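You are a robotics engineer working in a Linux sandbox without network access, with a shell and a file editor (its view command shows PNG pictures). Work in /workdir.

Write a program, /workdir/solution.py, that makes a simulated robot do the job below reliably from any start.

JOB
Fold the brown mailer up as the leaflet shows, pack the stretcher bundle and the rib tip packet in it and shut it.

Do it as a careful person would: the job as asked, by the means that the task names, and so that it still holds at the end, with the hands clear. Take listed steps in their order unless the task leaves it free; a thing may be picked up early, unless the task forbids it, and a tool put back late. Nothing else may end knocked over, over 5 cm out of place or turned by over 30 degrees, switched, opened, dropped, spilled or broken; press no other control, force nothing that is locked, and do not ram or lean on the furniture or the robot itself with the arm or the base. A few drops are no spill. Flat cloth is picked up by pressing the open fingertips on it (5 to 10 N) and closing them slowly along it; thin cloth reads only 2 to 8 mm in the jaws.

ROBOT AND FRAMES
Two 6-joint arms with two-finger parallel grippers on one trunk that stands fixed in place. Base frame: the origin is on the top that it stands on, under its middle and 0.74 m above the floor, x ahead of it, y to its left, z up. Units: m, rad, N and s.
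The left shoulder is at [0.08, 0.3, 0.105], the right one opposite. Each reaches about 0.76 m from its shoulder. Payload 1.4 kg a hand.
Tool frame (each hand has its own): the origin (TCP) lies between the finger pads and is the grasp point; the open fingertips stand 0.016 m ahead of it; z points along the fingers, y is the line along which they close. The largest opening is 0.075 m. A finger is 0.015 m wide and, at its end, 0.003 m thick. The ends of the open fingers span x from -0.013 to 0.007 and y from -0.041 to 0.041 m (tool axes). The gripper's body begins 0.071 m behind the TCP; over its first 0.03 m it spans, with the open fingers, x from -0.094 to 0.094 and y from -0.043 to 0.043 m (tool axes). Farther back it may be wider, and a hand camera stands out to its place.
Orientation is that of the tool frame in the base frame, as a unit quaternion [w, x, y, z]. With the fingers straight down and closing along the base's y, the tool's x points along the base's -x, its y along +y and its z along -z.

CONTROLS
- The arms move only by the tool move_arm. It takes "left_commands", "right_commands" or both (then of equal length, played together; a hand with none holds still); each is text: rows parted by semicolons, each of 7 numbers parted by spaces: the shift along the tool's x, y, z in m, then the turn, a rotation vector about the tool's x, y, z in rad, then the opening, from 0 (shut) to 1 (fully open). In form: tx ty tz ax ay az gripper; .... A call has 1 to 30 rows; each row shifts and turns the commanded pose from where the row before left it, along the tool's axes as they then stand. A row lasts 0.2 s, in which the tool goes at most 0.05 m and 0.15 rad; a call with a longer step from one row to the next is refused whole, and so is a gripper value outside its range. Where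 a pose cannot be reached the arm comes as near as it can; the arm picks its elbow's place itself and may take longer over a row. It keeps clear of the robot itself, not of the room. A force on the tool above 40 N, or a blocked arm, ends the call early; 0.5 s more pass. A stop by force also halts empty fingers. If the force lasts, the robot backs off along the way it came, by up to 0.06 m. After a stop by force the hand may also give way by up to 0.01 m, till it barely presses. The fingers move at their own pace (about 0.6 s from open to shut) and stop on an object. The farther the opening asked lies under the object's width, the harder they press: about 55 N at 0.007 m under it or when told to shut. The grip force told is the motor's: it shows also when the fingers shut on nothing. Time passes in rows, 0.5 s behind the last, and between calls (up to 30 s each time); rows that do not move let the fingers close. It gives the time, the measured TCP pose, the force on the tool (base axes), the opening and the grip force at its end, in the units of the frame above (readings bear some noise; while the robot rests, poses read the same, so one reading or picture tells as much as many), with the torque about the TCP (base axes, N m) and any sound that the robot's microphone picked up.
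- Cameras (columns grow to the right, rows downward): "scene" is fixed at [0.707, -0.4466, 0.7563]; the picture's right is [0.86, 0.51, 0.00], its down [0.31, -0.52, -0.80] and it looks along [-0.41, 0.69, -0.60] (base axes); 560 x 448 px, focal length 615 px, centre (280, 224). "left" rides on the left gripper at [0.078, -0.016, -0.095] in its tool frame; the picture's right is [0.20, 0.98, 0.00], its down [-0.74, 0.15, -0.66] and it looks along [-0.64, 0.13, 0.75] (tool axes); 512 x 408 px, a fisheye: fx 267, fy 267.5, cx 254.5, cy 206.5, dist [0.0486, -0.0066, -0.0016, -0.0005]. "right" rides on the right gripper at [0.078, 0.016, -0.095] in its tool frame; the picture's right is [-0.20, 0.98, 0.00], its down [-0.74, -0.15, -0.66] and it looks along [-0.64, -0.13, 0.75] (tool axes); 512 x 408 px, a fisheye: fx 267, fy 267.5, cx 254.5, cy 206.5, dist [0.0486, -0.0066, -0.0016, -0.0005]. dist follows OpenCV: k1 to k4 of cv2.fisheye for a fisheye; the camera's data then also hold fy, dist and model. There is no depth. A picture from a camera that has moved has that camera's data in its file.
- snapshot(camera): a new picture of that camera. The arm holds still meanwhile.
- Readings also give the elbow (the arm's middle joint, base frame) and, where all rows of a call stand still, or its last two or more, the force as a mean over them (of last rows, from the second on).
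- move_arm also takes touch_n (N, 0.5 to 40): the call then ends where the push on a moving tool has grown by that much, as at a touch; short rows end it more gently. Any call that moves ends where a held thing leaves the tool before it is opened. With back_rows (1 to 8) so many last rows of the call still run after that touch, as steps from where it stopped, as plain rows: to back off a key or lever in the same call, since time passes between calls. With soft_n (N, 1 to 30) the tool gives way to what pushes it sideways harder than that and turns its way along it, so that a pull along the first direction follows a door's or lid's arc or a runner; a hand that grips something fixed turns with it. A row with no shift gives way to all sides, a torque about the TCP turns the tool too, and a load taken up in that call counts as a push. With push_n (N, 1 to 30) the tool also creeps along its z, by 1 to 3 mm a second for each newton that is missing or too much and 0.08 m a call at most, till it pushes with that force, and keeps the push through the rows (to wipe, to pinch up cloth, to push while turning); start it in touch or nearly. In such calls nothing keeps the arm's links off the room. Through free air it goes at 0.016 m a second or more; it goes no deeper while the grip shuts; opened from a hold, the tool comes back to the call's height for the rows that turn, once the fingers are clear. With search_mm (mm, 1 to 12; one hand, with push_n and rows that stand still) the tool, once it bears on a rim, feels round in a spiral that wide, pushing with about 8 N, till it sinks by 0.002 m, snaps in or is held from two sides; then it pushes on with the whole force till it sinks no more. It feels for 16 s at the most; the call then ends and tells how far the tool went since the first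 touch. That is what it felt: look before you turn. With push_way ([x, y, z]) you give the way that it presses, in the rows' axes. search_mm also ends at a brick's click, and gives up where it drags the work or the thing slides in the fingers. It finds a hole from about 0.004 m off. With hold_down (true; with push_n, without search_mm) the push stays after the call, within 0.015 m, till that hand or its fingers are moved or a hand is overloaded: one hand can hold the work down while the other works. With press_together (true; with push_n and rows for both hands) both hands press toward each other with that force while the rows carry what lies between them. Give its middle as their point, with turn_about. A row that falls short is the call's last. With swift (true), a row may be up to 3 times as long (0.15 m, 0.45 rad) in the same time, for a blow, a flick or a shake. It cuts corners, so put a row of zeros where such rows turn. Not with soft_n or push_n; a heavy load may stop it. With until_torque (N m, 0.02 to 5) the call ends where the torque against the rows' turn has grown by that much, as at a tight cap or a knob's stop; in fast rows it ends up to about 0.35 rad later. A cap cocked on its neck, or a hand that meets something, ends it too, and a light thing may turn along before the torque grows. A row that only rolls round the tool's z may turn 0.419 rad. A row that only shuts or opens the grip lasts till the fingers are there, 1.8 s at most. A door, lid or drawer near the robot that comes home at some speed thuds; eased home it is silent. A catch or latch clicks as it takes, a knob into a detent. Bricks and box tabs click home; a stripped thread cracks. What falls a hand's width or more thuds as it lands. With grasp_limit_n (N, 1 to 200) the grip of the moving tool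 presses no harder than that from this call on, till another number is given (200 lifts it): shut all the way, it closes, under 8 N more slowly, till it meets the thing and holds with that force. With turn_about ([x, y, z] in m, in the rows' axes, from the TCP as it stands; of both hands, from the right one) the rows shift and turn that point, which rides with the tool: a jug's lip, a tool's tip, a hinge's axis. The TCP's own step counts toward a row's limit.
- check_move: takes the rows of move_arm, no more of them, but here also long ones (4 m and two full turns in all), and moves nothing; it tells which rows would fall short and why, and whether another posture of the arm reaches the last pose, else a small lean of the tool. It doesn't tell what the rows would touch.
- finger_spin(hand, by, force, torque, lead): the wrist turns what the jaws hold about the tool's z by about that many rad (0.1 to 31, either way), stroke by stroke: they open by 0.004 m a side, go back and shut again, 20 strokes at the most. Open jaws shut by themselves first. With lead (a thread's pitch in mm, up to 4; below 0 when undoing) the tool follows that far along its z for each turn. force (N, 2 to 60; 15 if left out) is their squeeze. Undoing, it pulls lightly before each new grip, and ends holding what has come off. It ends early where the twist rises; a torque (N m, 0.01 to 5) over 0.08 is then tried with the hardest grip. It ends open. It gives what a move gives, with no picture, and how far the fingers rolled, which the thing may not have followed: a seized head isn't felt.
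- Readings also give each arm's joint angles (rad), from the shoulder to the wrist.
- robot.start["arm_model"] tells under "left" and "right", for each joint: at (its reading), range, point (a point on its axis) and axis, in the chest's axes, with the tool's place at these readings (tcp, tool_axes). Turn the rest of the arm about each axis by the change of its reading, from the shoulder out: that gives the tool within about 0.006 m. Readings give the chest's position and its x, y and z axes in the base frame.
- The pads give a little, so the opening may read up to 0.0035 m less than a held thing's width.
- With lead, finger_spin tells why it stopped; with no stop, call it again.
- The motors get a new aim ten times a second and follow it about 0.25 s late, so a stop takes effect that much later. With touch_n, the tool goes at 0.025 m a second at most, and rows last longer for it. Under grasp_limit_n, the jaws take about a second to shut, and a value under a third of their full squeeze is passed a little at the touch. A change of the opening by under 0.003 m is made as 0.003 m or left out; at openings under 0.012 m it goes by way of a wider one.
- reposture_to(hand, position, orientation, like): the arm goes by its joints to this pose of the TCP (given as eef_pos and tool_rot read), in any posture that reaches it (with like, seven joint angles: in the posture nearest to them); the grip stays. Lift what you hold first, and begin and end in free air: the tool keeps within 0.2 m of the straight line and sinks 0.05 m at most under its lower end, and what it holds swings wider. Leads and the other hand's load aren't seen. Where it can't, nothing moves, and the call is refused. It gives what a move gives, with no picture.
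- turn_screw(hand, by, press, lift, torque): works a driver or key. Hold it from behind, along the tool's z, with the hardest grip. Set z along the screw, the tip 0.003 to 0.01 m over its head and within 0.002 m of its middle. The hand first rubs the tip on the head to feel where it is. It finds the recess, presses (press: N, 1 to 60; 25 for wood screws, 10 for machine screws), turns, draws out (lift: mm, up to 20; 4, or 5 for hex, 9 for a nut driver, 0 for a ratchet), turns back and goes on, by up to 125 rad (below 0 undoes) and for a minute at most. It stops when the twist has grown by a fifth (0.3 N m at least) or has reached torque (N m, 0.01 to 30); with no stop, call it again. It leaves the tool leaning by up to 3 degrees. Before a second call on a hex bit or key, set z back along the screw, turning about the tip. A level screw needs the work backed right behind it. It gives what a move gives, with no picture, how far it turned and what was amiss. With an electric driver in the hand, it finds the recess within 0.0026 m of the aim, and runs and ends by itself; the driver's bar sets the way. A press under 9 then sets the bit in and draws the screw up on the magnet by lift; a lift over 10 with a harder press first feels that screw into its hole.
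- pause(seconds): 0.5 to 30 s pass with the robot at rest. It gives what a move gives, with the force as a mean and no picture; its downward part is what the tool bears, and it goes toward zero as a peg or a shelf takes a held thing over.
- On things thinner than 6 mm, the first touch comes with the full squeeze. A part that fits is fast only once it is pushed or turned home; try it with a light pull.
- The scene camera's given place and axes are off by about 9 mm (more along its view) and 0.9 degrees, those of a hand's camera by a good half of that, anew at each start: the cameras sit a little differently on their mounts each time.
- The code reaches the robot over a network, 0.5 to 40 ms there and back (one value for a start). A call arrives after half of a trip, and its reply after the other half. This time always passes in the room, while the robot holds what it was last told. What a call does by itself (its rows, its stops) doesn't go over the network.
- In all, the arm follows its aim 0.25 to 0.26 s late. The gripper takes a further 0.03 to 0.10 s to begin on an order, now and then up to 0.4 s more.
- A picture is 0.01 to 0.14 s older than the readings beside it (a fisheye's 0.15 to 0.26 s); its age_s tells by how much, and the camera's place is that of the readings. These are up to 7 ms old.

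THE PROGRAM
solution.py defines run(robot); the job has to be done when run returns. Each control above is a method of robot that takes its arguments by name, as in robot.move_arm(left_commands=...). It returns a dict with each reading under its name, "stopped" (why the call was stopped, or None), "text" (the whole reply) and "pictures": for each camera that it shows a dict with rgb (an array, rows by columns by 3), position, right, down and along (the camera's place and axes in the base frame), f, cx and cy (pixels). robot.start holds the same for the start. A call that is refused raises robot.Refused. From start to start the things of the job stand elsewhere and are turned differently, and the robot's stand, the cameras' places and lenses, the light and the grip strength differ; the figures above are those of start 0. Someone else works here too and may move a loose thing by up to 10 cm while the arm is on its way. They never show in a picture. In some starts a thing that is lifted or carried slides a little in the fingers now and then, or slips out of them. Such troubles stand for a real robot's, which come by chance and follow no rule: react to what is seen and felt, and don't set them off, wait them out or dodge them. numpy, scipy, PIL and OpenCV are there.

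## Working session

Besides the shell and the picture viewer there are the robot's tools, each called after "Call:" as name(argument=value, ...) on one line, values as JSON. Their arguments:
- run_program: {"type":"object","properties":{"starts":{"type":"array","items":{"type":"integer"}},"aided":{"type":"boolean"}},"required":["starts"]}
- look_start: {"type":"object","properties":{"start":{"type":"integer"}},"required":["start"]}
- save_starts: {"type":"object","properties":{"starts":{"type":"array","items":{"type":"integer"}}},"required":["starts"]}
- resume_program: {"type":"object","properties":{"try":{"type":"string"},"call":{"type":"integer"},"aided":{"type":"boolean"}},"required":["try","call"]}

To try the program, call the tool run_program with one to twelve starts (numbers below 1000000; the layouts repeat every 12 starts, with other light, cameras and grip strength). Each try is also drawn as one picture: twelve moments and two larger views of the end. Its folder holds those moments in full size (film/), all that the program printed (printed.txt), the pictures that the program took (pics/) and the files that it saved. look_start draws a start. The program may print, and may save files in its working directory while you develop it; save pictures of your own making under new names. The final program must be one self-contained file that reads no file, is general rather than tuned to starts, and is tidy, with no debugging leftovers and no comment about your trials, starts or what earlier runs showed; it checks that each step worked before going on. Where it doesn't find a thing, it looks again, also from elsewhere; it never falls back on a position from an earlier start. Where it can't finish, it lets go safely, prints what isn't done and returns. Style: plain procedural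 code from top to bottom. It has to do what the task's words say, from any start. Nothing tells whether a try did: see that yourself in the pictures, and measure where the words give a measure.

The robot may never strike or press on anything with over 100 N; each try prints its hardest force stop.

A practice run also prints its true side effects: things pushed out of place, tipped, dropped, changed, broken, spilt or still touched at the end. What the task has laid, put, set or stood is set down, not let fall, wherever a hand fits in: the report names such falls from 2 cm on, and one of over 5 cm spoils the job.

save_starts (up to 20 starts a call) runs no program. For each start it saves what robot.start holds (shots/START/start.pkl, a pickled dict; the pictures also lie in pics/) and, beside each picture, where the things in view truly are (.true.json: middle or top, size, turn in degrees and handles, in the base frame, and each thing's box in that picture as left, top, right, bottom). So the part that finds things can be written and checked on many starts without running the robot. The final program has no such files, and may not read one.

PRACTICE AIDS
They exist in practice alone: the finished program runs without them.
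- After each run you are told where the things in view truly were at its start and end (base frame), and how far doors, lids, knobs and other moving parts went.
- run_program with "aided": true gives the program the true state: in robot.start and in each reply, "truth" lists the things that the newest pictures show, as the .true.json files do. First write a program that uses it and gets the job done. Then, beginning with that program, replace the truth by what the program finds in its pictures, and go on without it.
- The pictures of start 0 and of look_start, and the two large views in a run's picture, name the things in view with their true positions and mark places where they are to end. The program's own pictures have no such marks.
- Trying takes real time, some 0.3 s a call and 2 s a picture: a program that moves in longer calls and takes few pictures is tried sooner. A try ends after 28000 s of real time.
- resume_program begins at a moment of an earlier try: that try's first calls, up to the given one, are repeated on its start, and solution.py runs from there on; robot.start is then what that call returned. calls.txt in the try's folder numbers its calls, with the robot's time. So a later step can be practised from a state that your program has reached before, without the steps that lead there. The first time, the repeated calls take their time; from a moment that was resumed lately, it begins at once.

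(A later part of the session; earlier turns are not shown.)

```bash
cd /workdir; for f in runs/095_*/log.txt; do grep -h "linger done" $f | grep -o " l=[0-9]*? lt=[0-9]*" | tr '\n' ';'; done; echo; awk '/== 12 /,0' runs/095_start97/log.txt | cut -c1-175 | sed 's/Lfe=90.*Riw=[0-9?]*//' | head -75
```

```text
 l=91? lt=88; l=91? lt=88; l=92? lt=88; l=91? lt=88; l=91? lt=88; l=91? lt=88; l=91? lt=88; l=91? lt=88; l=91? lt=88; l=91? lt=88; l=91? lt=88;
363 == 12 the left wing done t=848 box 263,-22,0 th -29 |fw=91 bw=89 lt=61?  Rlw=89
   place [0. 0. 0.] 0 0
   365 S 229/292 m0.08 moved 32 err [24  4  0] -0.7 
   369 S 284/363 m0.09 moved 1 err [25  4  0] -1.3 
   371 L 159/174 m0.03 moved 32 err [-4 -8  0] -1.9 lt-4 dq [ 0.  -0.1 -0.1 -0.3 -0.1 -0.5]
   372 S 251/331 m0.09 moved 0 err [25  4  0] -1.1 
373 arc box 251,-31,0 th 1 |bw=91 l=12 lt=77 | l tip [-31  12 160] err [-3 -3  6] 1deg w56.1
374 follow [0. 0. 0.] box 251,-31,0 th 1 |l=22 lt=82 | l tip [-19  13 148] err [-4 -1 -3] 0deg w52.2
375 follow [0.5 0.8 0.7] box 254,-29,0 th 0 |l=27 | l tip [ -8  16 142] err [-2  1 -3] 0deg w52.4
376 follow [0.6 1.  1.2] box 254,-29,0 th 0 |l=34 | l tip [  0  16 134] err [ 0  1 -3] 1deg w52.4
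377 follow [0.4 1.2 1.7] box 254,-29,0 th 0 |l=40 | l tip [  6  17 127] err [ 0  2 -2] 1deg w52.2
378 follow [0.4 0.9 1.9] box 254,-29,0 th 0 |l=45 | l tip [ 12  17 119] err [ 1  2 -2] 1deg w52.2
379 follow [0.2 0.7 2.2] box 254,-29,0 th 0 |l=51 | l tip [ 16  17 110] err [ 1  2 -2] 1deg w52.2
380 follow [0.  0.4 2.6] box 254,-29,0 th 0 |l=58 | l tip [ 20  17 100] err [ 1  2 -3] 1deg w48.4
   381 S 126/177 m0.04 moved 2 err [19  1  0] -1.3 l+7 lt+27
382 follow [0. 0. 0.] box 254,-29,0 th 0 |l=63 | l tip [21 18 94] err [ 1  2 -6] 2deg w48.3
   lid angle 57 r 62
383 follow [-0.2  0.4  1.7] box 249,-29,0 th 1 |l=67 | l tip [18 20 86] err [-3  4 -6] 2deg w48.3
   lid angle 61 r 58
384 follow [0.1 0.  2.9] box 249,-29,0 th 1 |l=70 | l tip [20 18 80] err [-3  3 -4] 1deg w48.3
   lid angle 65 r 59
385 follow [ 0.6 -0.3  3.7] box 248,-29,0 th 1 |l=72 | l tip [22 17 76] err [-3  1 -2] 1deg w48.3
   lid angle 68 r 60
386 follow [0. 0. 0.] box 248,-29,0 th 1 |l=77 lt=72 | l tip [25 17 70] err [-1  2 -5] 1deg w48.3
   lid angle 75 r 61
387 follow [0.2 0.2 1.3] box 248,-29,0 th 1 |l=83 lt=62 | l tip [26 21 66] err [ -3   6 -11] 3deg w48.3
   lid angle 82 r 58
388 follow [0.4 0.4 4. ] box 248,-29,0 th 1 |l=81 | l tip [32 18 72] err [-3  3 -6] 2deg w58.3
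   lid angle 78 r 59
389 follow [0.6 0.6 5.4] box 247,-29,0 th 2 |l=84 | l tip [34 18 73] err [-5  3 -6] 3deg w66.5
   lid angle 81 r 56
390 follow [1.  0.7 6.4] box 248,-30,0 th 1 |lt=58 | l tip [39 18 72] err [-5  3  1] 2deg w70.5
   lid angle 83 r 58
391 follow [ 1.9 -0.4  5.2] box 251,-33,0 th 1 |l=86 lt=50 | l tip [42 15 70] err [-2  0  5] 1deg w70.5
   lid angle 86 r 61
392 follow [ 2.6 -1.5  3.3] box 251,-33,0 th 1 |lt=47 | l tip [42 15 68] err [-2  0  3] 1deg w70.5
   lid angle 87 r 61
393 follow [ 3.2 -2.4  1.8] box 251,-33,0 th 1 |lt=44 | l tip [40 15 67] err [-3  0  2] 1deg w70.3
   lid angle 89 r 59
   398 S 232/304 m0.02 moved 5 err [23  3  0] -0.5 l+21 lt+39
Trouble with the lid: the lid does not stay shut.
398 FAILED box 251,-34,0 th 1 |fw=91? bw=91? l=52? lt=51?  Rlw=89 | l tip [-25 546 118] err [
   401 S 241/319 m0.02 moved 1 err [22  3  0] -0.7 l+20
403 follow [0. 0. 0.] box 227,-41,0 th 7 |l=86 lt=54 | l tip [35 24 67] err [  0   9 -10] 3deg w58.3
   lid angle 84 r 61
404 follow [-0.4 -0.9  1.8] box 223,-42,0 th 8 | | l tip [35 23 71] err [-5  8 -8] 4deg w66.1
   lid angle 83 r 57
405 follow [-0.1 -1.8  2.6] box 222,-43,0 th 8 |lt=52 | l tip [37 21 70] err [-7  6 -1] 3deg w70.2
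   lid angle 85 r 56
406 follow [ 0.9 -3.5  1.4] box 224,-48,0 th 7 |lt=49 | l tip [39 15 69] err [-5  0  4] 2deg w70.2
   lid angle 86 r 58
407 follow [ 2.1 -4.6 -0.6] box 224,-48,0 th 7 |lt=48 | l tip [39 16 68] err [-5  1  3] 1deg w70.3
   lid angle 88 r 58
408 follow [ 3.1 -5.5 -2.1] box 224,-48,0 th 7 |lt=43 | l tip [39 16 66] err [-5  1  1] 2deg w70.2
   lid angle 89 r 58
   413 S 323/347 m0.02 moved 51 err [0 2 0] 0.2 lt+42
Trouble with the lid: the lid does not stay shut.
413 FAILED box 224,-48,0 th 7 |fw=91? bw=91? l=53? lt=48?  Rlw=89 | l tip [ 92 557 118] err [
   416 S 339/360 m0.02 moved 0 err [0 2 0] 0.1 lt+6
   place [0. 0. 0.] 0 0
   418 R 182/275 m0.01 moved 7 err [ 1 -6  0] -1.0  dq [0.  0.2 0.1 0.5 1.1 0.7]
419 before pinch box 201,12,4 th 10 pitch 3 roll 0 |lt=51 | r tip [ 69 -39  60] err [13  3 28] 5deg w37.5
Trouble with the lid: the right hand has no hold of the card.
step[0]; attempt(*step); save('%d %s'%(k,step[0]))
                   ~~~~~~~^^^^^^^
  File "solution.py", line 2054, in attempt
    print('Trouble with %s: %s.' % (what, trouble))
    ~~~~~^^^^^^^^^^^^^^^^^^^^^^^^^^^^^^^^^^^^^^^^^^
  File "solution.py", line 2126, in print
    if G.reply['time_s']>limit or len(troubles)>getattr(D,'patience',4): raise RuntimeError('enough')
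                                                                         ^^^^^^^^^^^^^^^^^^^^^^^^^^^^
RuntimeError: enough

420 FAILED box 203,15,0 th 10 |fw=89 bw=90 l=54 lt=54  Rlw=88 | l tip [ 96 555 118] err [3 0 3]
```

```bash
cd /workdir && wc -l src/*.py && cat src/30_see.py
```

```text
  424 src/10_arm.py
  119 src/20_box.py
  358 src/30_see.py
  142 src/40_start.py
  293 src/50_walls.py
  234 src/60_sides.py
  253 src/70_goods.py
  178 src/80_lid.py
   58 src/85_steps.py
   16 src/90_run.py
 2075 total
# ---------------------------------------------------------------- seeing

def project(view, points):
    """Pixel places of points in the base frame."""
    cam = view.camera
    x, y, z = np.moveaxis((points - view.p) @ view.R, -1, 0)
    if 'dist' not in cam:
        z = np.maximum(z, 1e-3)
        return np.stack([cam['cx'] + cam['f'] * x / z, cam['cy'] + cam['f'] * y / z], -1)
    r = np.hypot(x, y) + 1e-12
    angle = np.arctan2(r, z)
    bent = angle * np.polyval([*cam['dist'][::-1], 1], np.minimum(angle, 1.45) ** 2) + 10 * (angle > 1.45)
    return np.stack([cam['cx'] + cam['f'] * bent * x / r, cam['cy'] + cam['fy'] * bent * y / r], -1)


def sample(image, pixels):
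    if not pixels.size:
        return np.zeros(pixels.shape[:2] + image.shape[2:])
    pixels = pixels.astype(np.float32)
    return cv2.remap(image, pixels[..., 0], pixels[..., 1], cv2.INTER_LINEAR, borderValue=0)


def find_gains(name, camera):
    """The gains that take a camera's tint away, judged by its own grey gripper or else by the whole room."""
    pixels = (camera['rgb'][330:400, 170:340] if name in SIDE else camera['rgb']).reshape(-1, 3) + 1.0
    return np.float32(V(1.05, 1, 0.91) / np.median(pixels / pixels[:, 1:2], 0))


def view_of(camera, pose=None, gains=1):
    """A picture with its camera's place; without a pose, the one that the robot tells."""
    p, R = pose or (np.array(camera['position']), np.column_stack([camera['right'], camera['down'], camera['along']]))
    arms = np.vstack([fine_balls(h, read_joints(h) + G.offset[h], width(h) / 0.075) for h in SIDE])
    rgb = gains * cv2.GaussianBlur(camera['rgb'].astype(np.float32), (0, 0), 0.7)
    return SimpleNamespace(camera=camera, p=p, R=R, rgb=rgb, glare=243 * gains,
                           arms=arms[np.linalg.norm(arms[:, :3] - p, axis=1) > arms[:, 3] + 0.02])


def look(name):
    camera = G.robot.snapshot(camera=name)['pictures'][name]
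    if name == 'scene':
        return view_of(camera, G.scene, G.gains[name])
    (p, R), (shift, turn) = tool(name), G.mount[name]
    return view_of(camera, (p + R @ shift, R @ turn), G.gains[name])


def redness(rgb):
    """Above zero for card, below for the green table."""
    return (rgb[..., 0] - rgb[..., 1]) / (rgb.sum(-1) + 30)


def tan(rgb, glare):
    """About 0.2 for card, 0 for anything grey and -0.15 for the table."""
    r, g, b = np.moveaxis(rgb, -1, 0)
    r = np.where(r > glare[0], np.maximum(r, 2 * g - b), r)     # in bright light the red is cut off first
    return (2 * r - g - b) / (r + g + b + 30)


def unhidden(view, points):
    """Which points no arm covers."""
    rays, middles = unit(points - view.p), view.arms[:, :3] - view.p
    along = np.clip(rays @ middles.T, 0, np.linalg.norm(points - view.p, axis=1)[:, None] - 0.01)
    return (np.linalg.norm(along[..., None] * rays[:, None] - middles, axis=-1) > view.arms[:, 3]).all(1)


def from_above(view, height=0.0, cell=0.0025):
    """The picture redrawn as a map of a level plane, and each of its cells' places."""
    x, y = np.meshgrid(np.arange(-0.2, 0.65, cell), np.arange(-0.8, 0.85, cell), indexing='ij')
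    points = np.stack([x, y, np.full_like(x, height)], -1)
    return sample(view.rgb, project(view, points)), points


FINGER_RIM = np.array([(7, 15, -33), (7, 6.6, -14), (7, 3.7, 1), (7, 2.4, 9), (6, 1.9, 14.5), (5, 1.2, 15.9),
                       (4, 0.3, 15.6), (-4, 0, 15.3), (-9.5, 0, 11), (-13, 0, 6.8), (-21, 0, -3), (-30, 0, -15.5)]) / 1000


def find_mount(h, camera):
    """Where a hand's camera sits in its tool frame, from the outline of the open fingers."""
    view = view_of(camera)
    p, R = read_pose(h)
    p0, R0 = view.p, view.R = R.T @ (view.p - p), R.T @ view.R
    light = view.rgb.max(2) + 15
    points, ahead, sides = [], [], []
    for s in (-1, 1):
        rim = FINGER_RIM * [1, s, 1] + [0, s * width(h) / 2, 0]
        for a, b in zip(rim[:-1], rim[1:]):
            n = int(np.clip(np.linalg.norm(b - a) / 0.003, 2, 5))
            points += [a + (b - a) * (i + 0.5) / n for i in range(n)]
            ahead += [1e-4 * unit(b - a)] * n
            sides += [[s]] * n
    points = np.array(points)
    out = unit(project(view, points + ahead) - project(view, points))[:, ::-1] * [-1, 1] * sides
    grid = np.arange(-0.012, 0.0121, 0.001)
    shifts = np.stack(np.meshgrid(grid, grid, 1.5 * grid[::3]), -1).reshape(-1, 3) @ R0.T
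    pixels = project(view, points - shifts[:, None])
    contrast = np.log((sample(light, pixels + 2 * out) + 1) / (sample(light, pixels - 2 * out) + 1))
    change = np.r_[shifts[np.clip(contrast, -0.1, 0.35).mean(1).argmax()], ZERO]

    def seen(change):
        view.p, view.R = p0 + change[:3], turned(change[3:]) @ R0
        return project(view, points)

    for span in (4, 3, 2, 2):
        pixels, steps = seen(change), np.arange(-span - 1, span + 1.01, 0.25)
        profile = sample(light, pixels[:, None] + steps[:, None] * out[:, None])
        rise = profile[:, 8:] - profile[:, :-8]
        edge, clear = pixels + steps[4:-4][rise.argmax(1), None] * out, rise.max(1) > 8
        change = least_squares(lambda c: np.r_[softened(((seen(c) - edge) * out).sum(1)[clear], 0.7),
                                               c[:3] / 0.005, c[3:] / 0.003], change, x_scale=0.001).x
    seen(change)
    return view.p, view.R


def softened(errors, scale):
    """Errors whose squares grow only slowly beyond `scale`."""
    return np.sign(errors) * scale * np.sqrt(np.log1p((errors / scale) ** 2))


def find_table_edge(view, y):
    """How far ahead the table's green top ends at a place along its edge, which may run a little askew."""
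    rgb, points = from_above(view)
    green = points[cv2.erode(np.uint8((redness(rgb) < -0.04) & (rgb[..., 1] > rgb[..., 2])), np.ones((3, 3))) > 0]
    if len(green) < 1000:
        raise Failed('the table is not in view')
    ends = [green[:, 0] + slope * (y - green[:, 1]) for slope in np.linspace(-0.07, 0.07, 29)]
    ends = [(np.sum(x > np.sort(x)[-30] - 0.006), np.sort(x)[-30]) for x in ends]
    return max(ends)[1] + 0.0025


def search_blank(view, headings=range(0, 360, 3), near=None):
    """The flat blank's pose, to a few mm, and how well it fits (1 at best)."""
    cell = 0.005
    rgb, points = from_above(view, cell=cell)
    red = redness(rgb)
    score = cv2.copyMakeBorder((red > 0.03).astype(np.float32) - (red < -0.03), 64, 64, 64, 64, cv2.BORDER_CONSTANT)
    best = (-2, None)
    for heading in headings:
        shape = np.zeros((129, 129), np.uint8)
        for panel in PANELS.values():
            corners = (panel.outline @ Rz(rad(heading))[:2, :2].T / cell + 64)[:, ::-1]
            cv2.fillPoly(shape, [np.round(corners * 16).astype(np.int32)], 1, shift=4)
        pattern = 2.0 * shape - cv2.dilate(shape, np.ones((11, 11), np.uint8))
        fits = cv2.matchTemplate(score, pattern.astype(np.float32), cv2.TM_CCORR) / np.abs(pattern).sum()
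        if near is not None:
            fits[np.linalg.norm(points - near, axis=-1) > 0.08] = -1
        if fits.max() > best[0]:
            best = fits.max(), (points[np.unravel_index(fits.argmax(), fits.shape)], Rz(rad(heading)))
    return best[1], best[0]


def rim_in_room(poses, index):
    p, R = (np.array(column)[RIM_PANEL[index]] for column in zip(*poses.values()))
    return np.einsum('nij,nj->ni', R, RIM_POINT[index]) + p, np.einsum('nij,nj->ni', R, RIM_OUT[index]), R[:, :, 2]


def trace_outline(view, poses, span):
    """Where the mailer's outline shows, within `span` pixels of where it is expected.

    Gives the rim points' numbers, their steps to the card's corner, the pixels found and the ways outward."""
    points, out, normal = rim_in_room(poses, slice(None))
    away = unit(np.cross(np.cross(normal, out), points - view.p))
    away *= np.sign((away * out).sum(1))[:, None]
    corner = np.sign((away * normal).sum(1))[:, None] * normal * CARD / 2
    points = points + corner
    free = unhidden(view, points)
    for gap in (0.001, 0.005):
        free &= first_hit(poses, view.p, unit(points + gap * away - view.p))[0] < 0
    index = np.nonzero(free)[0]
    points, away = points[index], away[index]
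    pixels = project(view, points)
    along = unit(project(view, points + 0.001 * np.cross(away, unit(points - view.p))) - pixels)
    across = along[:, ::-1] * [-1, 1]
    across *= np.sign(((project(view, points + 0.001 * away) - pixels) * across).sum(1))[:, None]
    steps = np.arange(-span - 3, span + 3.01, 0.5)
    profile = sample(view.rgb, pixels[:, None] + steps[:, None] * across[:, None])
    colour, light, shown = tan(profile, view.glare), np.log(profile + 10), profile.sum(-1) > 25
    card = np.median(colour[shown[:, 0], 0]) - 0.1 if shown[:, 0].any() else 1
    drop = np.linalg.norm(light[:, 4:-8] - light[:, 8:-4], axis=-1) * shown[:, 12:]
    drop *= (colour[:, :-12] > card) & (colour[:, 12:] < card - 0.03)
    peak = drop.argmax(1)
    good = (drop.max(1) > 0.15) & (peak > 0) & (peak < drop.shape[1] - 1)
    a, b, c = (drop[good, peak[good] + k] for k in (-1, 0, 1))
    offset = steps[6:-6][peak[good]] + 0.5 * np.clip(0.5 * (a - c) / (a - 2 * b + c - 1e-9), -0.5, 0.5)
    return index[good], corner[index[good]], pixels[good] + offset[:, None] * across[good], across[good]


def hangs_on(name, hinge):
    return name is not None and (name == hinge or hangs_on(PANELS[name].parent, hinge))


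ON_TABLE = V(0.03, 0.03, 0.001, 0.004, 0.004, 0.2)      # how far a pose may be off: m and rad
NEAR = V(0.005, 0.005, 0.001, 0.004, 0.004, 0.03)
HELD = V(0.004, 0.004, 0.003, 0.015, 0.015, 0.025)
ANYWHERE = V(0.02, 0.02, 0.02, 0.08, 0.08, 0.08)
JOINT_PLAY = rad(V(0.4, 0.4, 0.4, 0.8, 0.8, 1.5))


def fit_mailer(view, box, folds, doubt=ON_TABLE, loose={}, spans=(16, 10, 6, 4, 3), h=None):
    """Refine the mailer's pose, and the folds named in `loose` (with their doubt in degrees), on its outline.

    With the hand that took the picture, its joints' offsets are refined too."""
    prior = np.diag(9 / np.r_[doubt, JOINT_PLAY, rad(list(loose.values()))] ** 2)
    swings = np.array([[hangs_on(name, hinge) for hinge in loose] for name in PANELS], float)
    change, pivots, axes = np.zeros(len(prior)), np.zeros((6, 3)), np.zeros((6, 3))

    def state():
        return ((box[0] + change[:3], turned(change[3:6]) @ box[1]),
                {**folds, **{name: folds.get(name, 0) + deg(a) for name, a in zip(loose, change[12:])}})

    for span in spans:
        index, corner, edge, across = trace_outline(view, panel_poses(*state()), span)
        for _ in range(3 * (len(index) > 10)):
            poses = panel_poses(*state())
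            if h:
                pivots, axes, p, R = links(h, read_joints(h) + G.offset[h] + change[6:12])
                view.p, view.R = p + R @ G.mount[h][0], R @ G.mount[h][1]
            points = rim_in_room(poses, index)[0] + corner
            pixels = project(view, points)
            slope = np.column_stack([((project(view, points + 1e-5 * e) - pixels) * across).sum(1) / 1e-5 for e in np.eye(3)])
            columns = [slope, np.cross(points - poses['bottom'][0], slope)]
            columns += [np.cross(slope, points - pivot) @ axis for pivot, axis in zip(pivots, axes)]
            for k, name in enumerate(loose):
                p, R = poses[name]
                columns.append(np.cross(points - p - R @ PANELS[name].point, slope) @ R @ PANELS[name].axis * swings[RIM_PANEL[index], k])
            slopes, errors = np.column_stack(columns), ((pixels - edge) * across).sum(1)
            weighed = slopes.T / (1 + (errors / max(0.7, span / 4)) ** 2)
            change -= np.linalg.solve(weighed @ slopes + prior, weighed @ errors + prior @ change)
    if len(index) <= 10:
        return SimpleNamespace(box=box, folds=folds, support=0, traced=1)
    box, folds = state()
    return SimpleNamespace(box=box, folds=folds, support=int((np.abs(errors) < 1.2).sum()), traced=len(errors),
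                           offset=change[6:12], spread=np.linalg.inv(weighed @ slopes + prior))


def outline_of(folds):
    return rim_in_room(panel_poses((ZERO, np.eye(3)), folds), slice(None))[0]


def silhouette(view, box, outline):
    shape = np.zeros(view.rgb.shape[:2], np.uint8)
    pixels = np.int32(np.clip(np.round(project(view, box[0] + outline @ box[1].T)), -3000, 3000))
    for k in range(len(PANELS)):
        cv2.fillPoly(shape, [pixels[RIM_PANEL == k]], 1)
    return shape > 0


def card_in(view):
    """For each pixel 1 if it has the card's colour, -1 if not, and 0 where glare, an arm or the board may hide it."""
    clear, others = np.uint8((view.rgb < view.glare)[..., :2].any(-1)), np.vstack([view.arms, G.board * [1, 1, 1, 1.5]])
    for ball in others[(others[:, :3] - view.p) @ view.R[:, 2] > 0.02]:
        size = 1.15 * view.camera['f'] * np.arcsin(ball[3] / np.linalg.norm(ball[:3] - view.p))
        cv2.circle(clear, np.int32(project(view, ball[:3])).tolist(), int(size + 2), 0, -1)
    colour = tan(view.rgb, view.glare)
    card = np.median(np.r_[colour[silhouette(view, G.box, outline_of(G.folds)) & (clear > 0) & (colour > 0.1)], 0.2])
    return np.clip((colour - card + 0.1) / 0.03, -1, 1) * clear


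def search_pose(view, card):
    """The pose near the last known one in which the mailer's silhouette covers the most card."""
    outline, best = outline_of(G.folds), G.box
    for step, reach in ((0.03, 4), (0.012, 2), (0.005, 1)):
        shifts = step * np.arange(-reach, reach + 1)
        best = max(((best[0] + V(x, y, 0), Rz(5 * turn) @ best[1]) for x, y, turn in itertools.product(shifts, repeat=3)),
                   key=lambda box: card[silhouette(view, box, outline)].sum())
    return best


def rim_score(view, box, folds, hinge):
    """How many more points on the cut rim of what hangs on a hinge show as an edge than do not."""
    poses = panel_poses(box, folds)
    points, out, normal = rim_in_room(poses, RIM_CUT & np.array([hangs_on(name, hinge) for name in PANELS])[RIM_PANEL])
    pixels, distance = project(view, points), np.linalg.norm(points - view.p, axis=1)
    across = unit(project(view, points + 0.001 * np.cross(normal, out)) - pixels)[:, ::-1] * [-1, 1]
    profile = sample(view.rgb, pixels[:, None] + np.arange(-2.5, 3)[:, None] * across[:, None])
    shown = unhidden(view, points) & (first_hit(poses, view.p, unit(points - view.p))[1] > distance - 0.006)
    contrast = np.ptp(np.log(profile[shown & (profile.sum(-1).min(1) > 25)] + 10), axis=1).max(-1)
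    return np.clip((contrast - 0.15) / 0.05, -1, 1).sum()


def search_folds(view, card, box, folds, names):
    """The folds, with those named set to another angle where the silhouette and the edges call for it."""
    def worth(name, angle):
        tried = {**folds, name: angle}
        return (weight * card[silhouette(view, box, outline_of(tried))].sum() + rim_score(view, box, tried, name)
                - min(26, 0.8 * abs(angle - folds[name])))

    weight = 3e4 * (np.linalg.norm(box[0] - view.p) / view.camera['f']) ** 2
    for name in names:
        folds = {**folds, name: max((folds[name], *range(-15, 100, 4)), key=lambda angle: worth(name, angle))}
    return folds


def levelled(box):
    return box[0] * [1, 1, 0], Rz(rad(heading_of(box[1])))


def locate(camera, names, tilted):
    """The best fit of the mailer to a new picture, with the named folds open to doubt; None if it is no good."""
    h, view = camera if camera in SIDE else None, look(camera)
    card, place = card_in(view), (view.p, view.R)
    doubt = HELD if tilted else NEAR if h else ON_TABLE
    loose = {name: 8 if name in names else 3 if tilted or G.folds[name] > 5 else 0.7 for name in list(PANELS)[1:]}

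    def fit(box, folds):
        view.p, view.R = place
        found = fit_mailer(view, box, folds, doubt, loose, (30, 22, 15, 10, 6, 4, 3)[2 * (not h):], h)
        within = card[silhouette(view, found.box, outline_of(found.folds))]
        found.missing = (within < -0.5).sum() / (1 + np.count_nonzero(within))
        found.good = found.support > max(30, found.traced / 2) and found.missing < 0.25
        view.p, view.R = place
        return found

    def best():
        return max(tries, key=lambda f: f.support * (1 - f.missing) * (1 + f.good) * (1 + 0.1 * (f is tries[0])))

    tries = [fit(G.box, G.folds)]
    if not tilted:
        tries += [fit(tries[0].box, tries[0].folds), fit(search_pose(view, card), G.folds)]
    found = best()
    if names and not h:
        tries += [fit(f.box, search_folds(view, card, f.box, f.folds, names)) for f in tries[1:]]
        found = fit(best().box, search_folds(view, card, best().box, best().folds, names))
        found = found if found.good else best()
    D.tries = tries  # dbg
    if found.good:
        G.box = found.box if tilted else levelled(found.box)
        G.folds.update({name: found.folds[name] for name in names})
        return found


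def observe(*names, tilted=False):
    """Bring the mailer's pose and some folds up to date, if the scene camera sees enough of it."""
    return locate('scene', names, tilted)


def expect(folds):
    """Check that some folds have come to rest near the given angles."""
    G.folds.update(folds)
    observe(*folds)
    for name, angle in folds.items():
        if G.folds[name] < angle - 25:
            raise Failed('the fold of the %s has not held' % name)


def sight(h, *names, tilted=False):
    """Look with a hand that hovers near the mailer, and set right both its own place and the mailer's.

    What it sees far from where it is expected, the scene camera has to decide."""
    box, folds = G.box, dict(G.folds)
    found = locate(h, names, tilted)
    shift, turn = gap_between(box, G.box)
    if found and shift < 0.025 and turn < 9:
        return set_offset(h, G.offset[h] + found.offset)
    seen, G.box, G.folds = G.box, box, folds
    if not observe(tilted=tilted):
        G.box = seen
    elif gap_between(box, G.box)[0] < 0.03:
        return
    raise Failed('the mailer is not where it should be')
```

```bash
cd /workdir && cat src/80_lid.py src/85_steps.py src/90_run.py
```

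```text
# ---------------------------------------------------------------- the lid

def on_lid(h, grip=None, press=0.0):
    """The aim that pinches the upright lid across its flat wing, whose rim has to stay clear of the fingers' sliders."""
    return on_box(h, (-54, -68, 124), pointing(90, 42, 180), grip, -press * Z, tip=TIP)


def by_front_finger(h, point, opening, R, push=ZERO):
    """The aim that puts the fingertip nearer to the front wall at a point (mm)."""
    return on_box(h, point, R, opening / 75, push, tip=TIP + np.sign(R[0, 1]) * opening / 2000 * Y)


def tuck_way(h):
    """One finger pushes the tuck flap over; not far, since its spring is to hold the lid shut.

    The lid gives way to the push, so the finger goes ahead by a lead (mm)."""
    aims = []
    for angle, opening, lead in ((-30, 45, 0), (0, 45, 1), (25, 55, 8), (50, 66, 13), (75, 70, 10), (96, 70, 3),
                                 *((angle, 70, 0) for angle in range(104, 145, 8))):
        out, ahead = V(sind(angle), 0, cosd(angle)), V(cosd(angle), 0, -sind(angle))
        push = np.interp(angle, (0, 25, 75), (0, 5, 4)) * ahead
        aims.append(by_front_finger(h, V(lead - 54, -35, 169.5) + 42 * out, opening, pointing(90, 52, 0), push))
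    return aims


def tuck_angle(h, p, R):
    """How far the front fingertip of a tool pose has pushed the tuck flap over, with the lid upright."""
    c, B = G.box
    x, _, z = B.T @ (p + R @ (TIP + np.sign(B[:, 0] @ R[:, 1]) * width(h) / 2 * Y) - c) - V(-0.054, 0, 0.1695)
    print('   tuck angle %.0f r %.0f' % (deg(np.arctan2(x, z)) + 3, 1000 * np.hypot(x, z)))  # dbg
    return deg(np.arctan2(x, z)) + 3 if np.hypot(x, z) > 0.033 else 0


def wing_way(h):
    """The same for a wing, which is then pinched flat against the lid."""
    aims = []
    for angle, opening, lead in ((-28, 40, 0), (0, 40, 2), (25, 50, 10), (50, 60, 14), (75, 66, 13), (100, 62, 6),
                                 (120, 50, 0), (140, 35, 0), (160, 19, 0), (175, 0, 0)):
        out, ahead = V(sind(angle), -cosd(angle), 0), V(cosd(angle), sind(angle), 0)
        push = 12 * spring(max(angle, 0)) * ahead * [angle < 130, 1, 1]
        aims.append(by_front_finger(h, V(lead - 54, -89.4, 114) + 41 * out - 3 * ahead, opening, pointing(90, 42, 180), push))
    return aims


def lid_point(lid, y, reach):
    """A point on the lid's outside, `reach` mm from its hinge."""
    return V(-54, y, 64.5) + Ry(rad(lid)) @ V(-1.5, 0, reach)


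def astride(h, lid, opening, tilt, push):
    """The aim with the rear fingertip on the lid's outside and the other one beyond the tuck flap's crease."""
    R = Ry(rad(tilt)) @ pointing(90, 47, 0)
    return on_box(h, lid_point(lid, -15, 63), R, opening / 75, -push * Z, tip=TIP - np.sign(R[0, 1]) * opening / 2000 * Y)


def lid_place(h, heading, y=0.0):
    return placed(h, min(0.27, G.edge - 0.055), y, heading)


def fold_tuck(h):
    g = OTHER[h]
    work = [(g, holding(g)), (g, on_lid(g)), (g, backed(on_lid(g), 0.085)), *((h, aim) for aim in tuck_way(h)[::4])]
    set_down_at(g, find_place(lid_place(h, -15), work))
    take(g, lambda: on_lid(g, 0.9), distance=0.085)
    G.holder = g
    go(g, on_lid(g, press=8))
    st('lid held', g)
    swing(h, shifted(tuck_way(h)[0], 0.055 * Z))
    sight(h)
    way = tuck_way(h)
    go(h, way[0], step=0.02)
    go(h, *way[1:4], step=0.01)
    st('tuck', h)
    folded = follow(h, way[4:], lambda p, R: tuck_angle(h, p, R) > 112)
    go(h, *(aim._replace(force=ZERO) for aim in (way[6], way[4], way[3], way[2], backed(way[2], 0.02))), step=0.015)
    G.folds['tuck'] = 60
    park(h)
    leave(g, 0.085)
    if not folded:
        raise Failed('the finger did not get round with the tuck flap')
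    expect({'tuck': 60})


def fold_wing(h):
    g = OTHER[h]
    work = [(g, holding(g)), (h, beside(h, wing_way(h)[0], 45, 5)), *((h, aim) for aim in wing_way(h)[::3])]
    hold_at(g, find_place(lid_place(h, 20), work))
    swing(h, beside(h, wing_way(h)[0], 45, 5))
    sight(h)
    way = wing_way(h)
    go(h, way[0], step=0.02)
    st('behind', h)
    go(h, *way[1:7], step=0.01)
    st('wing', h)
    go(h, *way[7:], step=0.006)
    st('flat', h)
    pinched = width(h)
    go(h, *(aim._replace(force=aim.force / 4) for aim in way[-2:3:-1]), beside(h, way[4]._replace(force=ZERO), 45, 5), step=0.015)
    G.folds[h + ' wing'] = 89
    park(h)
    if not 0.005 < pinched < 0.012:
        raise Failed('the fingers have missed the wing')
    expect({h + ' wing': 89})


def on_tuck(h, lid, tuck, opening, radius=43, lead=0):
    """The aim with one fingertip on the tuck flap and the other one behind the lid; with a lead it pushes the lid too."""
    L, R = Ry(rad(lid)), Ry(rad(lid + tuck))
    point = lid_point(lid, -15, 105) + (1.5 + lead) * L @ X + R @ V(-2, 0, radius)
    push = np.interp(tuck, (65, 110), (0, 3)) * R @ X + (lead > 0) * L @ V(1 + spring(lid) / 0.063, 0, -1.5)
    return by_front_finger(h, point, opening, Ry(rad(lid - 31)) @ pointing(90, 47, 0), push)


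def lowering(h, lids, deepest=115):
    """The tuck flap goes ever deeper between the fingers as the lid comes down, which keeps the mailer on the table."""
    return [on_tuck(h, lid, np.interp(lid, (5, 52), (92, deepest)), 52 if lid < 40 else 49, lead=6) for lid in lids]


def lid_angle(h, p, R):
    """How far round the lid's hinge the rear fingertip of a tool pose is."""
    c, B = G.box
    x, _, z = B.T @ (p + R @ (TIP - np.sign(B[:, 0] @ R[:, 1]) * width(h) / 2 * Y) - c) - V(-0.054, 0, 0.0645)
    print('   lid angle %.0f r %.0f' % (deg(np.arctan2(x, z)) + 1.5, 1000 * np.hypot(x, z)))  # dbg
    return deg(np.arctan2(x, z)) + 1.5


def allow_for_sliding(lid):
    """Look whether the mailer has slid under the hand on its lid; as that hides much of it, only a clear shift counts."""
    box = G.box
    G.folds.update(lid=lid, tuck=110)
    if not observe('lid', 'tuck') or not 0.01 < gap_between(box, G.box)[0] < 0.05:
        G.box = box


def lower_lid(h):
    """Take lid and tuck flap between the fingertips, bend the flap in and bring its end down behind the front wall."""
    def is_in(p, R):
        return lid_angle(h, p, R) > 67

    swing(h, shifted(on_tuck(h, G.folds['lid'], 50, 60, 47), 0.03 * Z))
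    sight(h, 'tuck')
    lids = np.linspace(G.folds['lid'], np.clip(G.folds['lid'], 4, 34), 4)
    go(h, *(on_tuck(h, *step) for step in zip(lids, (50, 65, 80, 92), (60, 60, 60, 56), (47, 47, 46, 44))), step=0.008)
    st('arc', h)
    follow(h, lowering(h, np.arange(lids[-1] + 4, 45, 6)))
    allow_for_sliding(42)
    for deepest in (115, 123, 130):
        if follow(h, lowering(h, (46, 52, 58, 62, 65, 65), deepest), is_in):
            return
        allow_for_sliding(62)
        if is_in(*tool(h)):
            return
    raise Failed('the lid did not come down')


def shut_lid(h):
    g = OTHER[h]
    if G.folds['lid'] < 65:
        work = [(g, holding(g)), (h, on_tuck(h, 0, 50, 60)), (h, *lowering(h, [65])), (h, astride(h, 91, 70, 0, 0))]
        set_down_at(g, find_place(lid_place(h, -2, 0.035), work))
        lower_lid(h)
        way = [astride(h, 70, 49, 29, 5), astride(h, 72, 50, 20, 6)]
    else:
        swing(h, shifted(astride(h, 60, 70, 0, 0), 0.03 * Z))
        way = []
    way += [astride(h, *step) for step in ((74, 58, 10, 6), (78, 66, 0, 7), (85, 70, 0, 8), (91, 70, 0, 10), (91, 70, 0, 14), (91, 70, 0, 18))]
    follow(h, way, lambda p, R: lid_angle(h, p, R) > 99)
    go(h, *(astride(h, lid, 70, 0, 0) for lid in (88, 70, 45)), shifted(astride(h, 45, 70, 0, 0), 0.08 * Z), step=0.012)
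    G.folds.update(lid=20, tuck=60)         # the way home has to pass a lid that sprang open, too
    park(h)
    G.reply = G.robot.pause(seconds=3)
    G.folds.update(lid=90, tuck=90)
    find_mailer('lid')
    if G.folds['lid'] < 74:
        G.folds['tuck'] = 60
        raise Failed('the lid does not stay shut')


# ---------------------------------------------------------------- the job

def let_go():
    """Put back what is carried, release the mailer and park both hands."""
    for h in sorted(SIDE, key=lambda h: h == G.holder):
        try:
            G.aim[h] = Aim(*tool(h))
            if G.carried and G.carried[0] == h and is_held(*G.carried[:2]):
                swing(h, shifted(G.carried[2], 0.085 * Z), 0.09)
                go(h, G.carried[2], step=0.015)
                set_grip(h, (width(h) + 0.02) / 0.075)
            if np.linalg.norm(G.aim[h].p - parked(h).p) > 0.03:
                leave(h)
            anchor(h, parked(h))
        except (Failed, G.robot.Refused) as trouble:
            print('The %s hand could not draw back: %s' % (h, trouble))
    G.holder = G.carried = None


def find_mailer(*names):
    """Find the mailer and some of its folds with the scene camera, or else with the hands' cameras."""
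    found = observe(*names)
    for (x, heading), h in itertools.product(((0.3, 100), (0.38, 120)), SIDE):
        if not found:
            swing(h, shifted(Aim(*for_hand(h, V(x, -0.3, 0.14), downward(heading, 25)), 1.0), G.box[0] * Y))
            found = locate(h, names, False)
            park(h)
    if not found:
        raise Failed('the mailer is nowhere to be seen')


def steps():
    """The steps in the leaflet's order: what each is for, its function and argument, and the folds that it moves."""
    h, g = G.first, OTHER[G.first]
    found = [('the front wall', fold_front, (), ['front']), ('the back wall', fold_back, (), ['back'])]
    for k in (h, g):
        found += [('the %s ears' % k, fold_ears, [k], ['back', k + ' front ear', k + ' back ear']),
                  ('the %s flap' % k, lift_flap, [k], [k + ' front ear', k + ' back ear', k + ' outer']),
                  ('the %s side wall' % k, lock_side, [k], ['back', k + ' outer', k + ' top', k + ' inner'])]
    found += [('the %s good' % which, pack_good, (), []) for which in ('first', 'second')]
    found += [('the tuck flap', fold_tuck, [h], ['tuck'])]
    found += [('the %s wing' % k, fold_wing, [k], [k + ' wing']) for k in (g, h)]
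    return found + [('the lid', shut_lid, [h], ['lid', 'tuck'])]


def attempt(what, step, arguments, names):
    for left in range(3, -1, -1):
        try:
            return step(*arguments)
        except (Failed, G.robot.Refused) as trouble:
            print('Trouble with %s: %s.' % (what, trouble))
            st('FAILED', *SIDE)
            if not left:
                raise
        let_go()
        find_mailer(*names)


def run(robot):
    undone = ['the mailer']
    try:
        wake(robot)
        calibrate()
        find_goods()
        undone = [step[0] for step in steps()]
        for step in steps():
            attempt(*step)
            undone.pop(0)
        print('The mailer is folded, packed and shut.')
    except Exception as trouble:
        print('Stopped, since %s. Not done: %s.' % (trouble, ', '.join(undone)))
        let_go()
```

```bash
cd /workdir && sed -n '/== 12/,$p' runs/095_start97/log.txt | cut -c1-260 | head -120; cat dev/c4.py; cat dev/N.py
```

```text
363 == 12 the left wing done t=848 box 263,-22,0 th -29 |fw=91 bw=89 lt=61? Lfe=90 Lbe=90? Low=90 Lwt=81 Liw=98 Llw=89? Rfe=90 Rbe=90? Row=90 Rwt=82 Riw=97 Rlw=89
   place [0. 0. 0.] 0 0
   365 S 229/292 m0.08 moved 32 err [24  4  0] -0.7 
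   369 S 284/363 m0.09 moved 1 err [25  4  0] -1.3 
   371 L 159/174 m0.03 moved 32 err [-4 -8  0] -1.9 lt-4 dq [ 0.  -0.1 -0.1 -0.3 -0.1 -0.5]
   372 S 251/331 m0.09 moved 0 err [25  4  0] -1.1 
373 arc box 251,-31,0 th 1 |bw=91 l=12 lt=77 | l tip [-31  12 160] err [-3 -3  6] 1deg w56.1
374 follow [0. 0. 0.] box 251,-31,0 th 1 |l=22 lt=82 | l tip [-19  13 148] err [-4 -1 -3] 0deg w52.2
375 follow [0.5 0.8 0.7] box 254,-29,0 th 0 |l=27 | l tip [ -8  16 142] err [-2  1 -3] 0deg w52.4
376 follow [0.6 1.  1.2] box 254,-29,0 th 0 |l=34 | l tip [  0  16 134] err [ 0  1 -3] 1deg w52.4
377 follow [0.4 1.2 1.7] box 254,-29,0 th 0 |l=40 | l tip [  6  17 127] err [ 0  2 -2] 1deg w52.2
378 follow [0.4 0.9 1.9] box 254,-29,0 th 0 |l=45 | l tip [ 12  17 119] err [ 1  2 -2] 1deg w52.2
379 follow [0.2 0.7 2.2] box 254,-29,0 th 0 |l=51 | l tip [ 16  17 110] err [ 1  2 -2] 1deg w52.2
380 follow [0.  0.4 2.6] box 254,-29,0 th 0 |l=58 | l tip [ 20  17 100] err [ 1  2 -3] 1deg w48.4
   381 S 126/177 m0.04 moved 2 err [19  1  0] -1.3 l+7 lt+27
382 follow [0. 0. 0.] box 254,-29,0 th 0 |l=63 | l tip [21 18 94] err [ 1  2 -6] 2deg w48.3
   lid angle 57 r 62
383 follow [-0.2  0.4  1.7] box 249,-29,0 th 1 |l=67 | l tip [18 20 86] err [-3  4 -6] 2deg w48.3
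   lid angle 61 r 58
384 follow [0.1 0.  2.9] box 249,-29,0 th 1 |l=70 | l tip [20 18 80] err [-3  3 -4] 1deg w48.3
   lid angle 65 r 59
385 follow [ 0.6 -0.3  3.7] box 248,-29,0 th 1 |l=72 | l tip [22 17 76] err [-3  1 -2] 1deg w48.3
   lid angle 68 r 60
386 follow [0. 0. 0.] box 248,-29,0 th 1 |l=77 lt=72 | l tip [25 17 70] err [-1  2 -5] 1deg w48.3
   lid angle 75 r 61
387 follow [0.2 0.2 1.3] box 248,-29,0 th 1 |l=83 lt=62 | l tip [26 21 66] err [ -3   6 -11] 3deg w48.3
   lid angle 82 r 58
388 follow [0.4 0.4 4. ] box 248,-29,0 th 1 |l=81 | l tip [32 18 72] err [-3  3 -6] 2deg w58.3
   lid angle 78 r 59
389 follow [0.6 0.6 5.4] box 247,-29,0 th 2 |l=84 | l tip [34 18 73] err [-5  3 -6] 3deg w66.5
   lid angle 81 r 56
390 follow [1.  0.7 6.4] box 248,-30,0 th 1 |lt=58 | l tip [39 18 72] err [-5  3  1] 2deg w70.5
   lid angle 83 r 58
391 follow [ 1.9 -0.4  5.2] box 251,-33,0 th 1 |l=86 lt=50 | l tip [42 15 70] err [-2  0  5] 1deg w70.5
   lid angle 86 r 61
392 follow [ 2.6 -1.5  3.3] box 251,-33,0 th 1 |lt=47 | l tip [42 15 68] err [-2  0  3] 1deg w70.5
   lid angle 87 r 61
393 follow [ 3.2 -2.4  1.8] box 251,-33,0 th 1 |lt=44 | l tip [40 15 67] err [-3  0  2] 1deg w70.3
   lid angle 89 r 59
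   398 S 232/304 m0.02 moved 5 err [23  3  0] -0.5 l+21 lt+39
Trouble with the lid: the lid does not stay shut.
398 FAILED box 251,-34,0 th 1 |fw=91? bw=91? l=52? lt=51? Lfe=90? Lbe=90? Low=90? Lwt=81? Liw=98? Llw=89? Rfe=90 Rbe=90 Row=90 Rwt=82 Riw=97 Rlw=89 | l tip [-25 546 118] err [ 2 -2  3] 1deg w70.3 | r tip [ -35 -488  114] err [ 1 -3 -1] 1deg w33.4
   401 S 241/319 m0.02 moved 1 err [22  3  0] -0.7 l+20
403 follow [0. 0. 0.] box 227,-41,0 th 7 |l=86 lt=54 | l tip [35 24 67] err [  0   9 -10] 3deg w58.3
   lid angle 84 r 61
404 follow [-0.4 -0.9  1.8] box 223,-42,0 th 8 | | l tip [35 23 71] err [-5  8 -8] 4deg w66.1
   lid angle 83 r 57
405 follow [-0.1 -1.8  2.6] box 222,-43,0 th 8 |lt=52 | l tip [37 21 70] err [-7  6 -1] 3deg w70.2
   lid angle 85 r 56
406 follow [ 0.9 -3.5  1.4] box 224,-48,0 th 7 |lt=49 | l tip [39 15 69] err [-5  0  4] 2deg w70.2
   lid angle 86 r 58
407 follow [ 2.1 -4.6 -0.6] box 224,-48,0 th 7 |lt=48 | l tip [39 16 68] err [-5  1  3] 1deg w70.3
   lid angle 88 r 58
408 follow [ 3.1 -5.5 -2.1] box 224,-48,0 th 7 |lt=43 | l tip [39 16 66] err [-5  1  1] 2deg w70.2
   lid angle 89 r 58
   413 S 323/347 m0.02 moved 51 err [0 2 0] 0.2 lt+42
Trouble with the lid: the lid does not stay shut.
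413 FAILED box 224,-48,0 th 7 |fw=91? bw=91? l=53? lt=48? Lfe=90? Lbe=90? Low=90? Lwt=81? Liw=98? Llw=89? Rfe=90 Rbe=90 Row=90 Rwt=82 Riw=97 Rlw=89 | l tip [ 92 557 118] err [4 0 3] 1deg w70.2 | r tip [ -40 -470  115] err [ 1 -1  0] 0deg w33.4
   416 S 339/360 m0.02 moved 0 err [0 2 0] 0.1 lt+6
   place [0. 0. 0.] 0 0
   418 R 182/275 m0.01 moved 7 err [ 1 -6  0] -1.0  dq [0.  0.2 0.1 0.5 1.1 0.7]
419 before pinch box 201,12,4 th 10 pitch 3 roll 0 |lt=51 | r tip [ 69 -39  60] err [13  3 28] 5deg w37.5
Trouble with the lid: the right hand has no hold of the card.
step[0]; attempt(*step); save('%d %s'%(k,step[0]))
                   ~~~~~~~^^^^^^^
  File "solution.py", line 2054, in attempt
    print('Trouble with %s: %s.' % (what, trouble))
    ~~~~~^^^^^^^^^^^^^^^^^^^^^^^^^^^^^^^^^^^^^^^^^^
  File "solution.py", line 2126, in print
    if G.reply['time_s']>limit or len(troubles)>getattr(D,'patience',4): raise RuntimeError('enough')
                                                                         ^^^^^^^^^^^^^^^^^^^^^^^^^^^^
RuntimeError: enough

420 FAILED box 203,15,0 th 10 |fw=89 bw=90 l=54 lt=54 Lfe=90 Lbe=90? Low=90? Lwt=81? Liw=98? Llw=89 Rfe=90 Rbe=90 Row=90 Rwt=82 Riw=97 Rlw=88 | l tip [ 96 555 118] err [3 0 3] 1deg w70.2 | r tip [ 60 -40  42] err [ 5  3 10] 2deg w0.0
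import sys
from N import *
import N
ims=[]
for a in sys.argv[1:]:
    run,n=a.split(':'); L=load(run); s=[s for s in L['shots'] if s['n']==int(n)][0]; restore(s)
    G.robot=SimpleNamespace(snapshot=lambda camera:dict(pictures={camera:s['camera']}))
    f=N._locate(*s['obs']); h=s['name']
    if h in SIDE and f: G.offset[h]=G.offset[h]+f.offset
    ims.append(overlay(look(h),G.box,f.folds if f else G.folds,1.5))
    if f: print(a,{k:round(v) for k,v in f.folds.items() if k in('lid','tuck','back')},{k:round(v) for k,v in true_folds().items() if k in('lid','tuck','back')})
sheet(ims,2,size=(612,768))
import glob,json,pickle
for _f in sorted(glob.glob('/workdir/src/[1-8]*.py'))+['/workdir/dev/dbg.py']: exec(compile(open(_f).read(),_f,'exec'))
def load(run):
    L=pickle.load(open('/workdir/runs/%s/log.pkl'%run,'rb'))
    g={c:find_gains(c,dict(rgb=cv2.imread('/workdir/runs/%s/pics/000_%s.png'%(run,c))[...,::-1])) for c in ('scene','left','right')} if L['shots'] and 'gains' not in L['shots'][0]['state'] else None
    for s in L['shots']: s['gains']=g or s['state']['gains']
    return L
G.goods={}
def restore(s):
    G.__dict__.update(s['state']); G.aim={h:Aim(*a) for h,a in G.aim.items()}; D.truth=s['truth']; n=s['name']
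    G.gains=s['gains']
    if n=='scene': return view_of(s['camera'],G.scene,G.gains[n])
    (p,R),(sh,t)=tool(n),G.mount[n]; return view_of(s['camera'],(p+R@sh,R@t),G.gains[n])
def overlay(view,box,folds,scale=1,col=(255,0,255),im=None):
    if im is None: im=cv2.resize(view.camera['rgb'],None,fx=scale,fy=scale,interpolation=cv2.INTER_CUBIC)
    for k,(p,R) in panel_poses(box,folds).items():
        o=PANELS[k].outline; pts=np.vstack([np.linspace(a,b,12) for a,b in zip(o,np.roll(o,-1,0))])
        uv=(project(view,np.column_stack([pts,np.full(len(pts),CARD/2)])@R.T+p)+0.5)*scale-0.5
        for a,b in zip(uv[:-1],uv[1:]):
            if max(np.abs(a).max(),np.abs(b).max())<700*scale: cv2.line(im,tuple((a*16).astype(int)),tuple((b*16).astype(int)),col,1,cv2.LINE_AA,4)
    return im
def sheet(ims,cols,path='/workdir/pics/m.png',size=None):
    H,W=size or ims[0].shape[:2]; ims=[cv2.resize(i,(W,H),interpolation=cv2.INTER_AREA) for i in ims]
    ims=ims+[ims[0]*0+255]*(-len(ims)%cols); cv2.imwrite(path,np.vstack([np.hstack(ims[i:i+cols]) for i in range(0,len(ims),cols)])[...,::-1])
```

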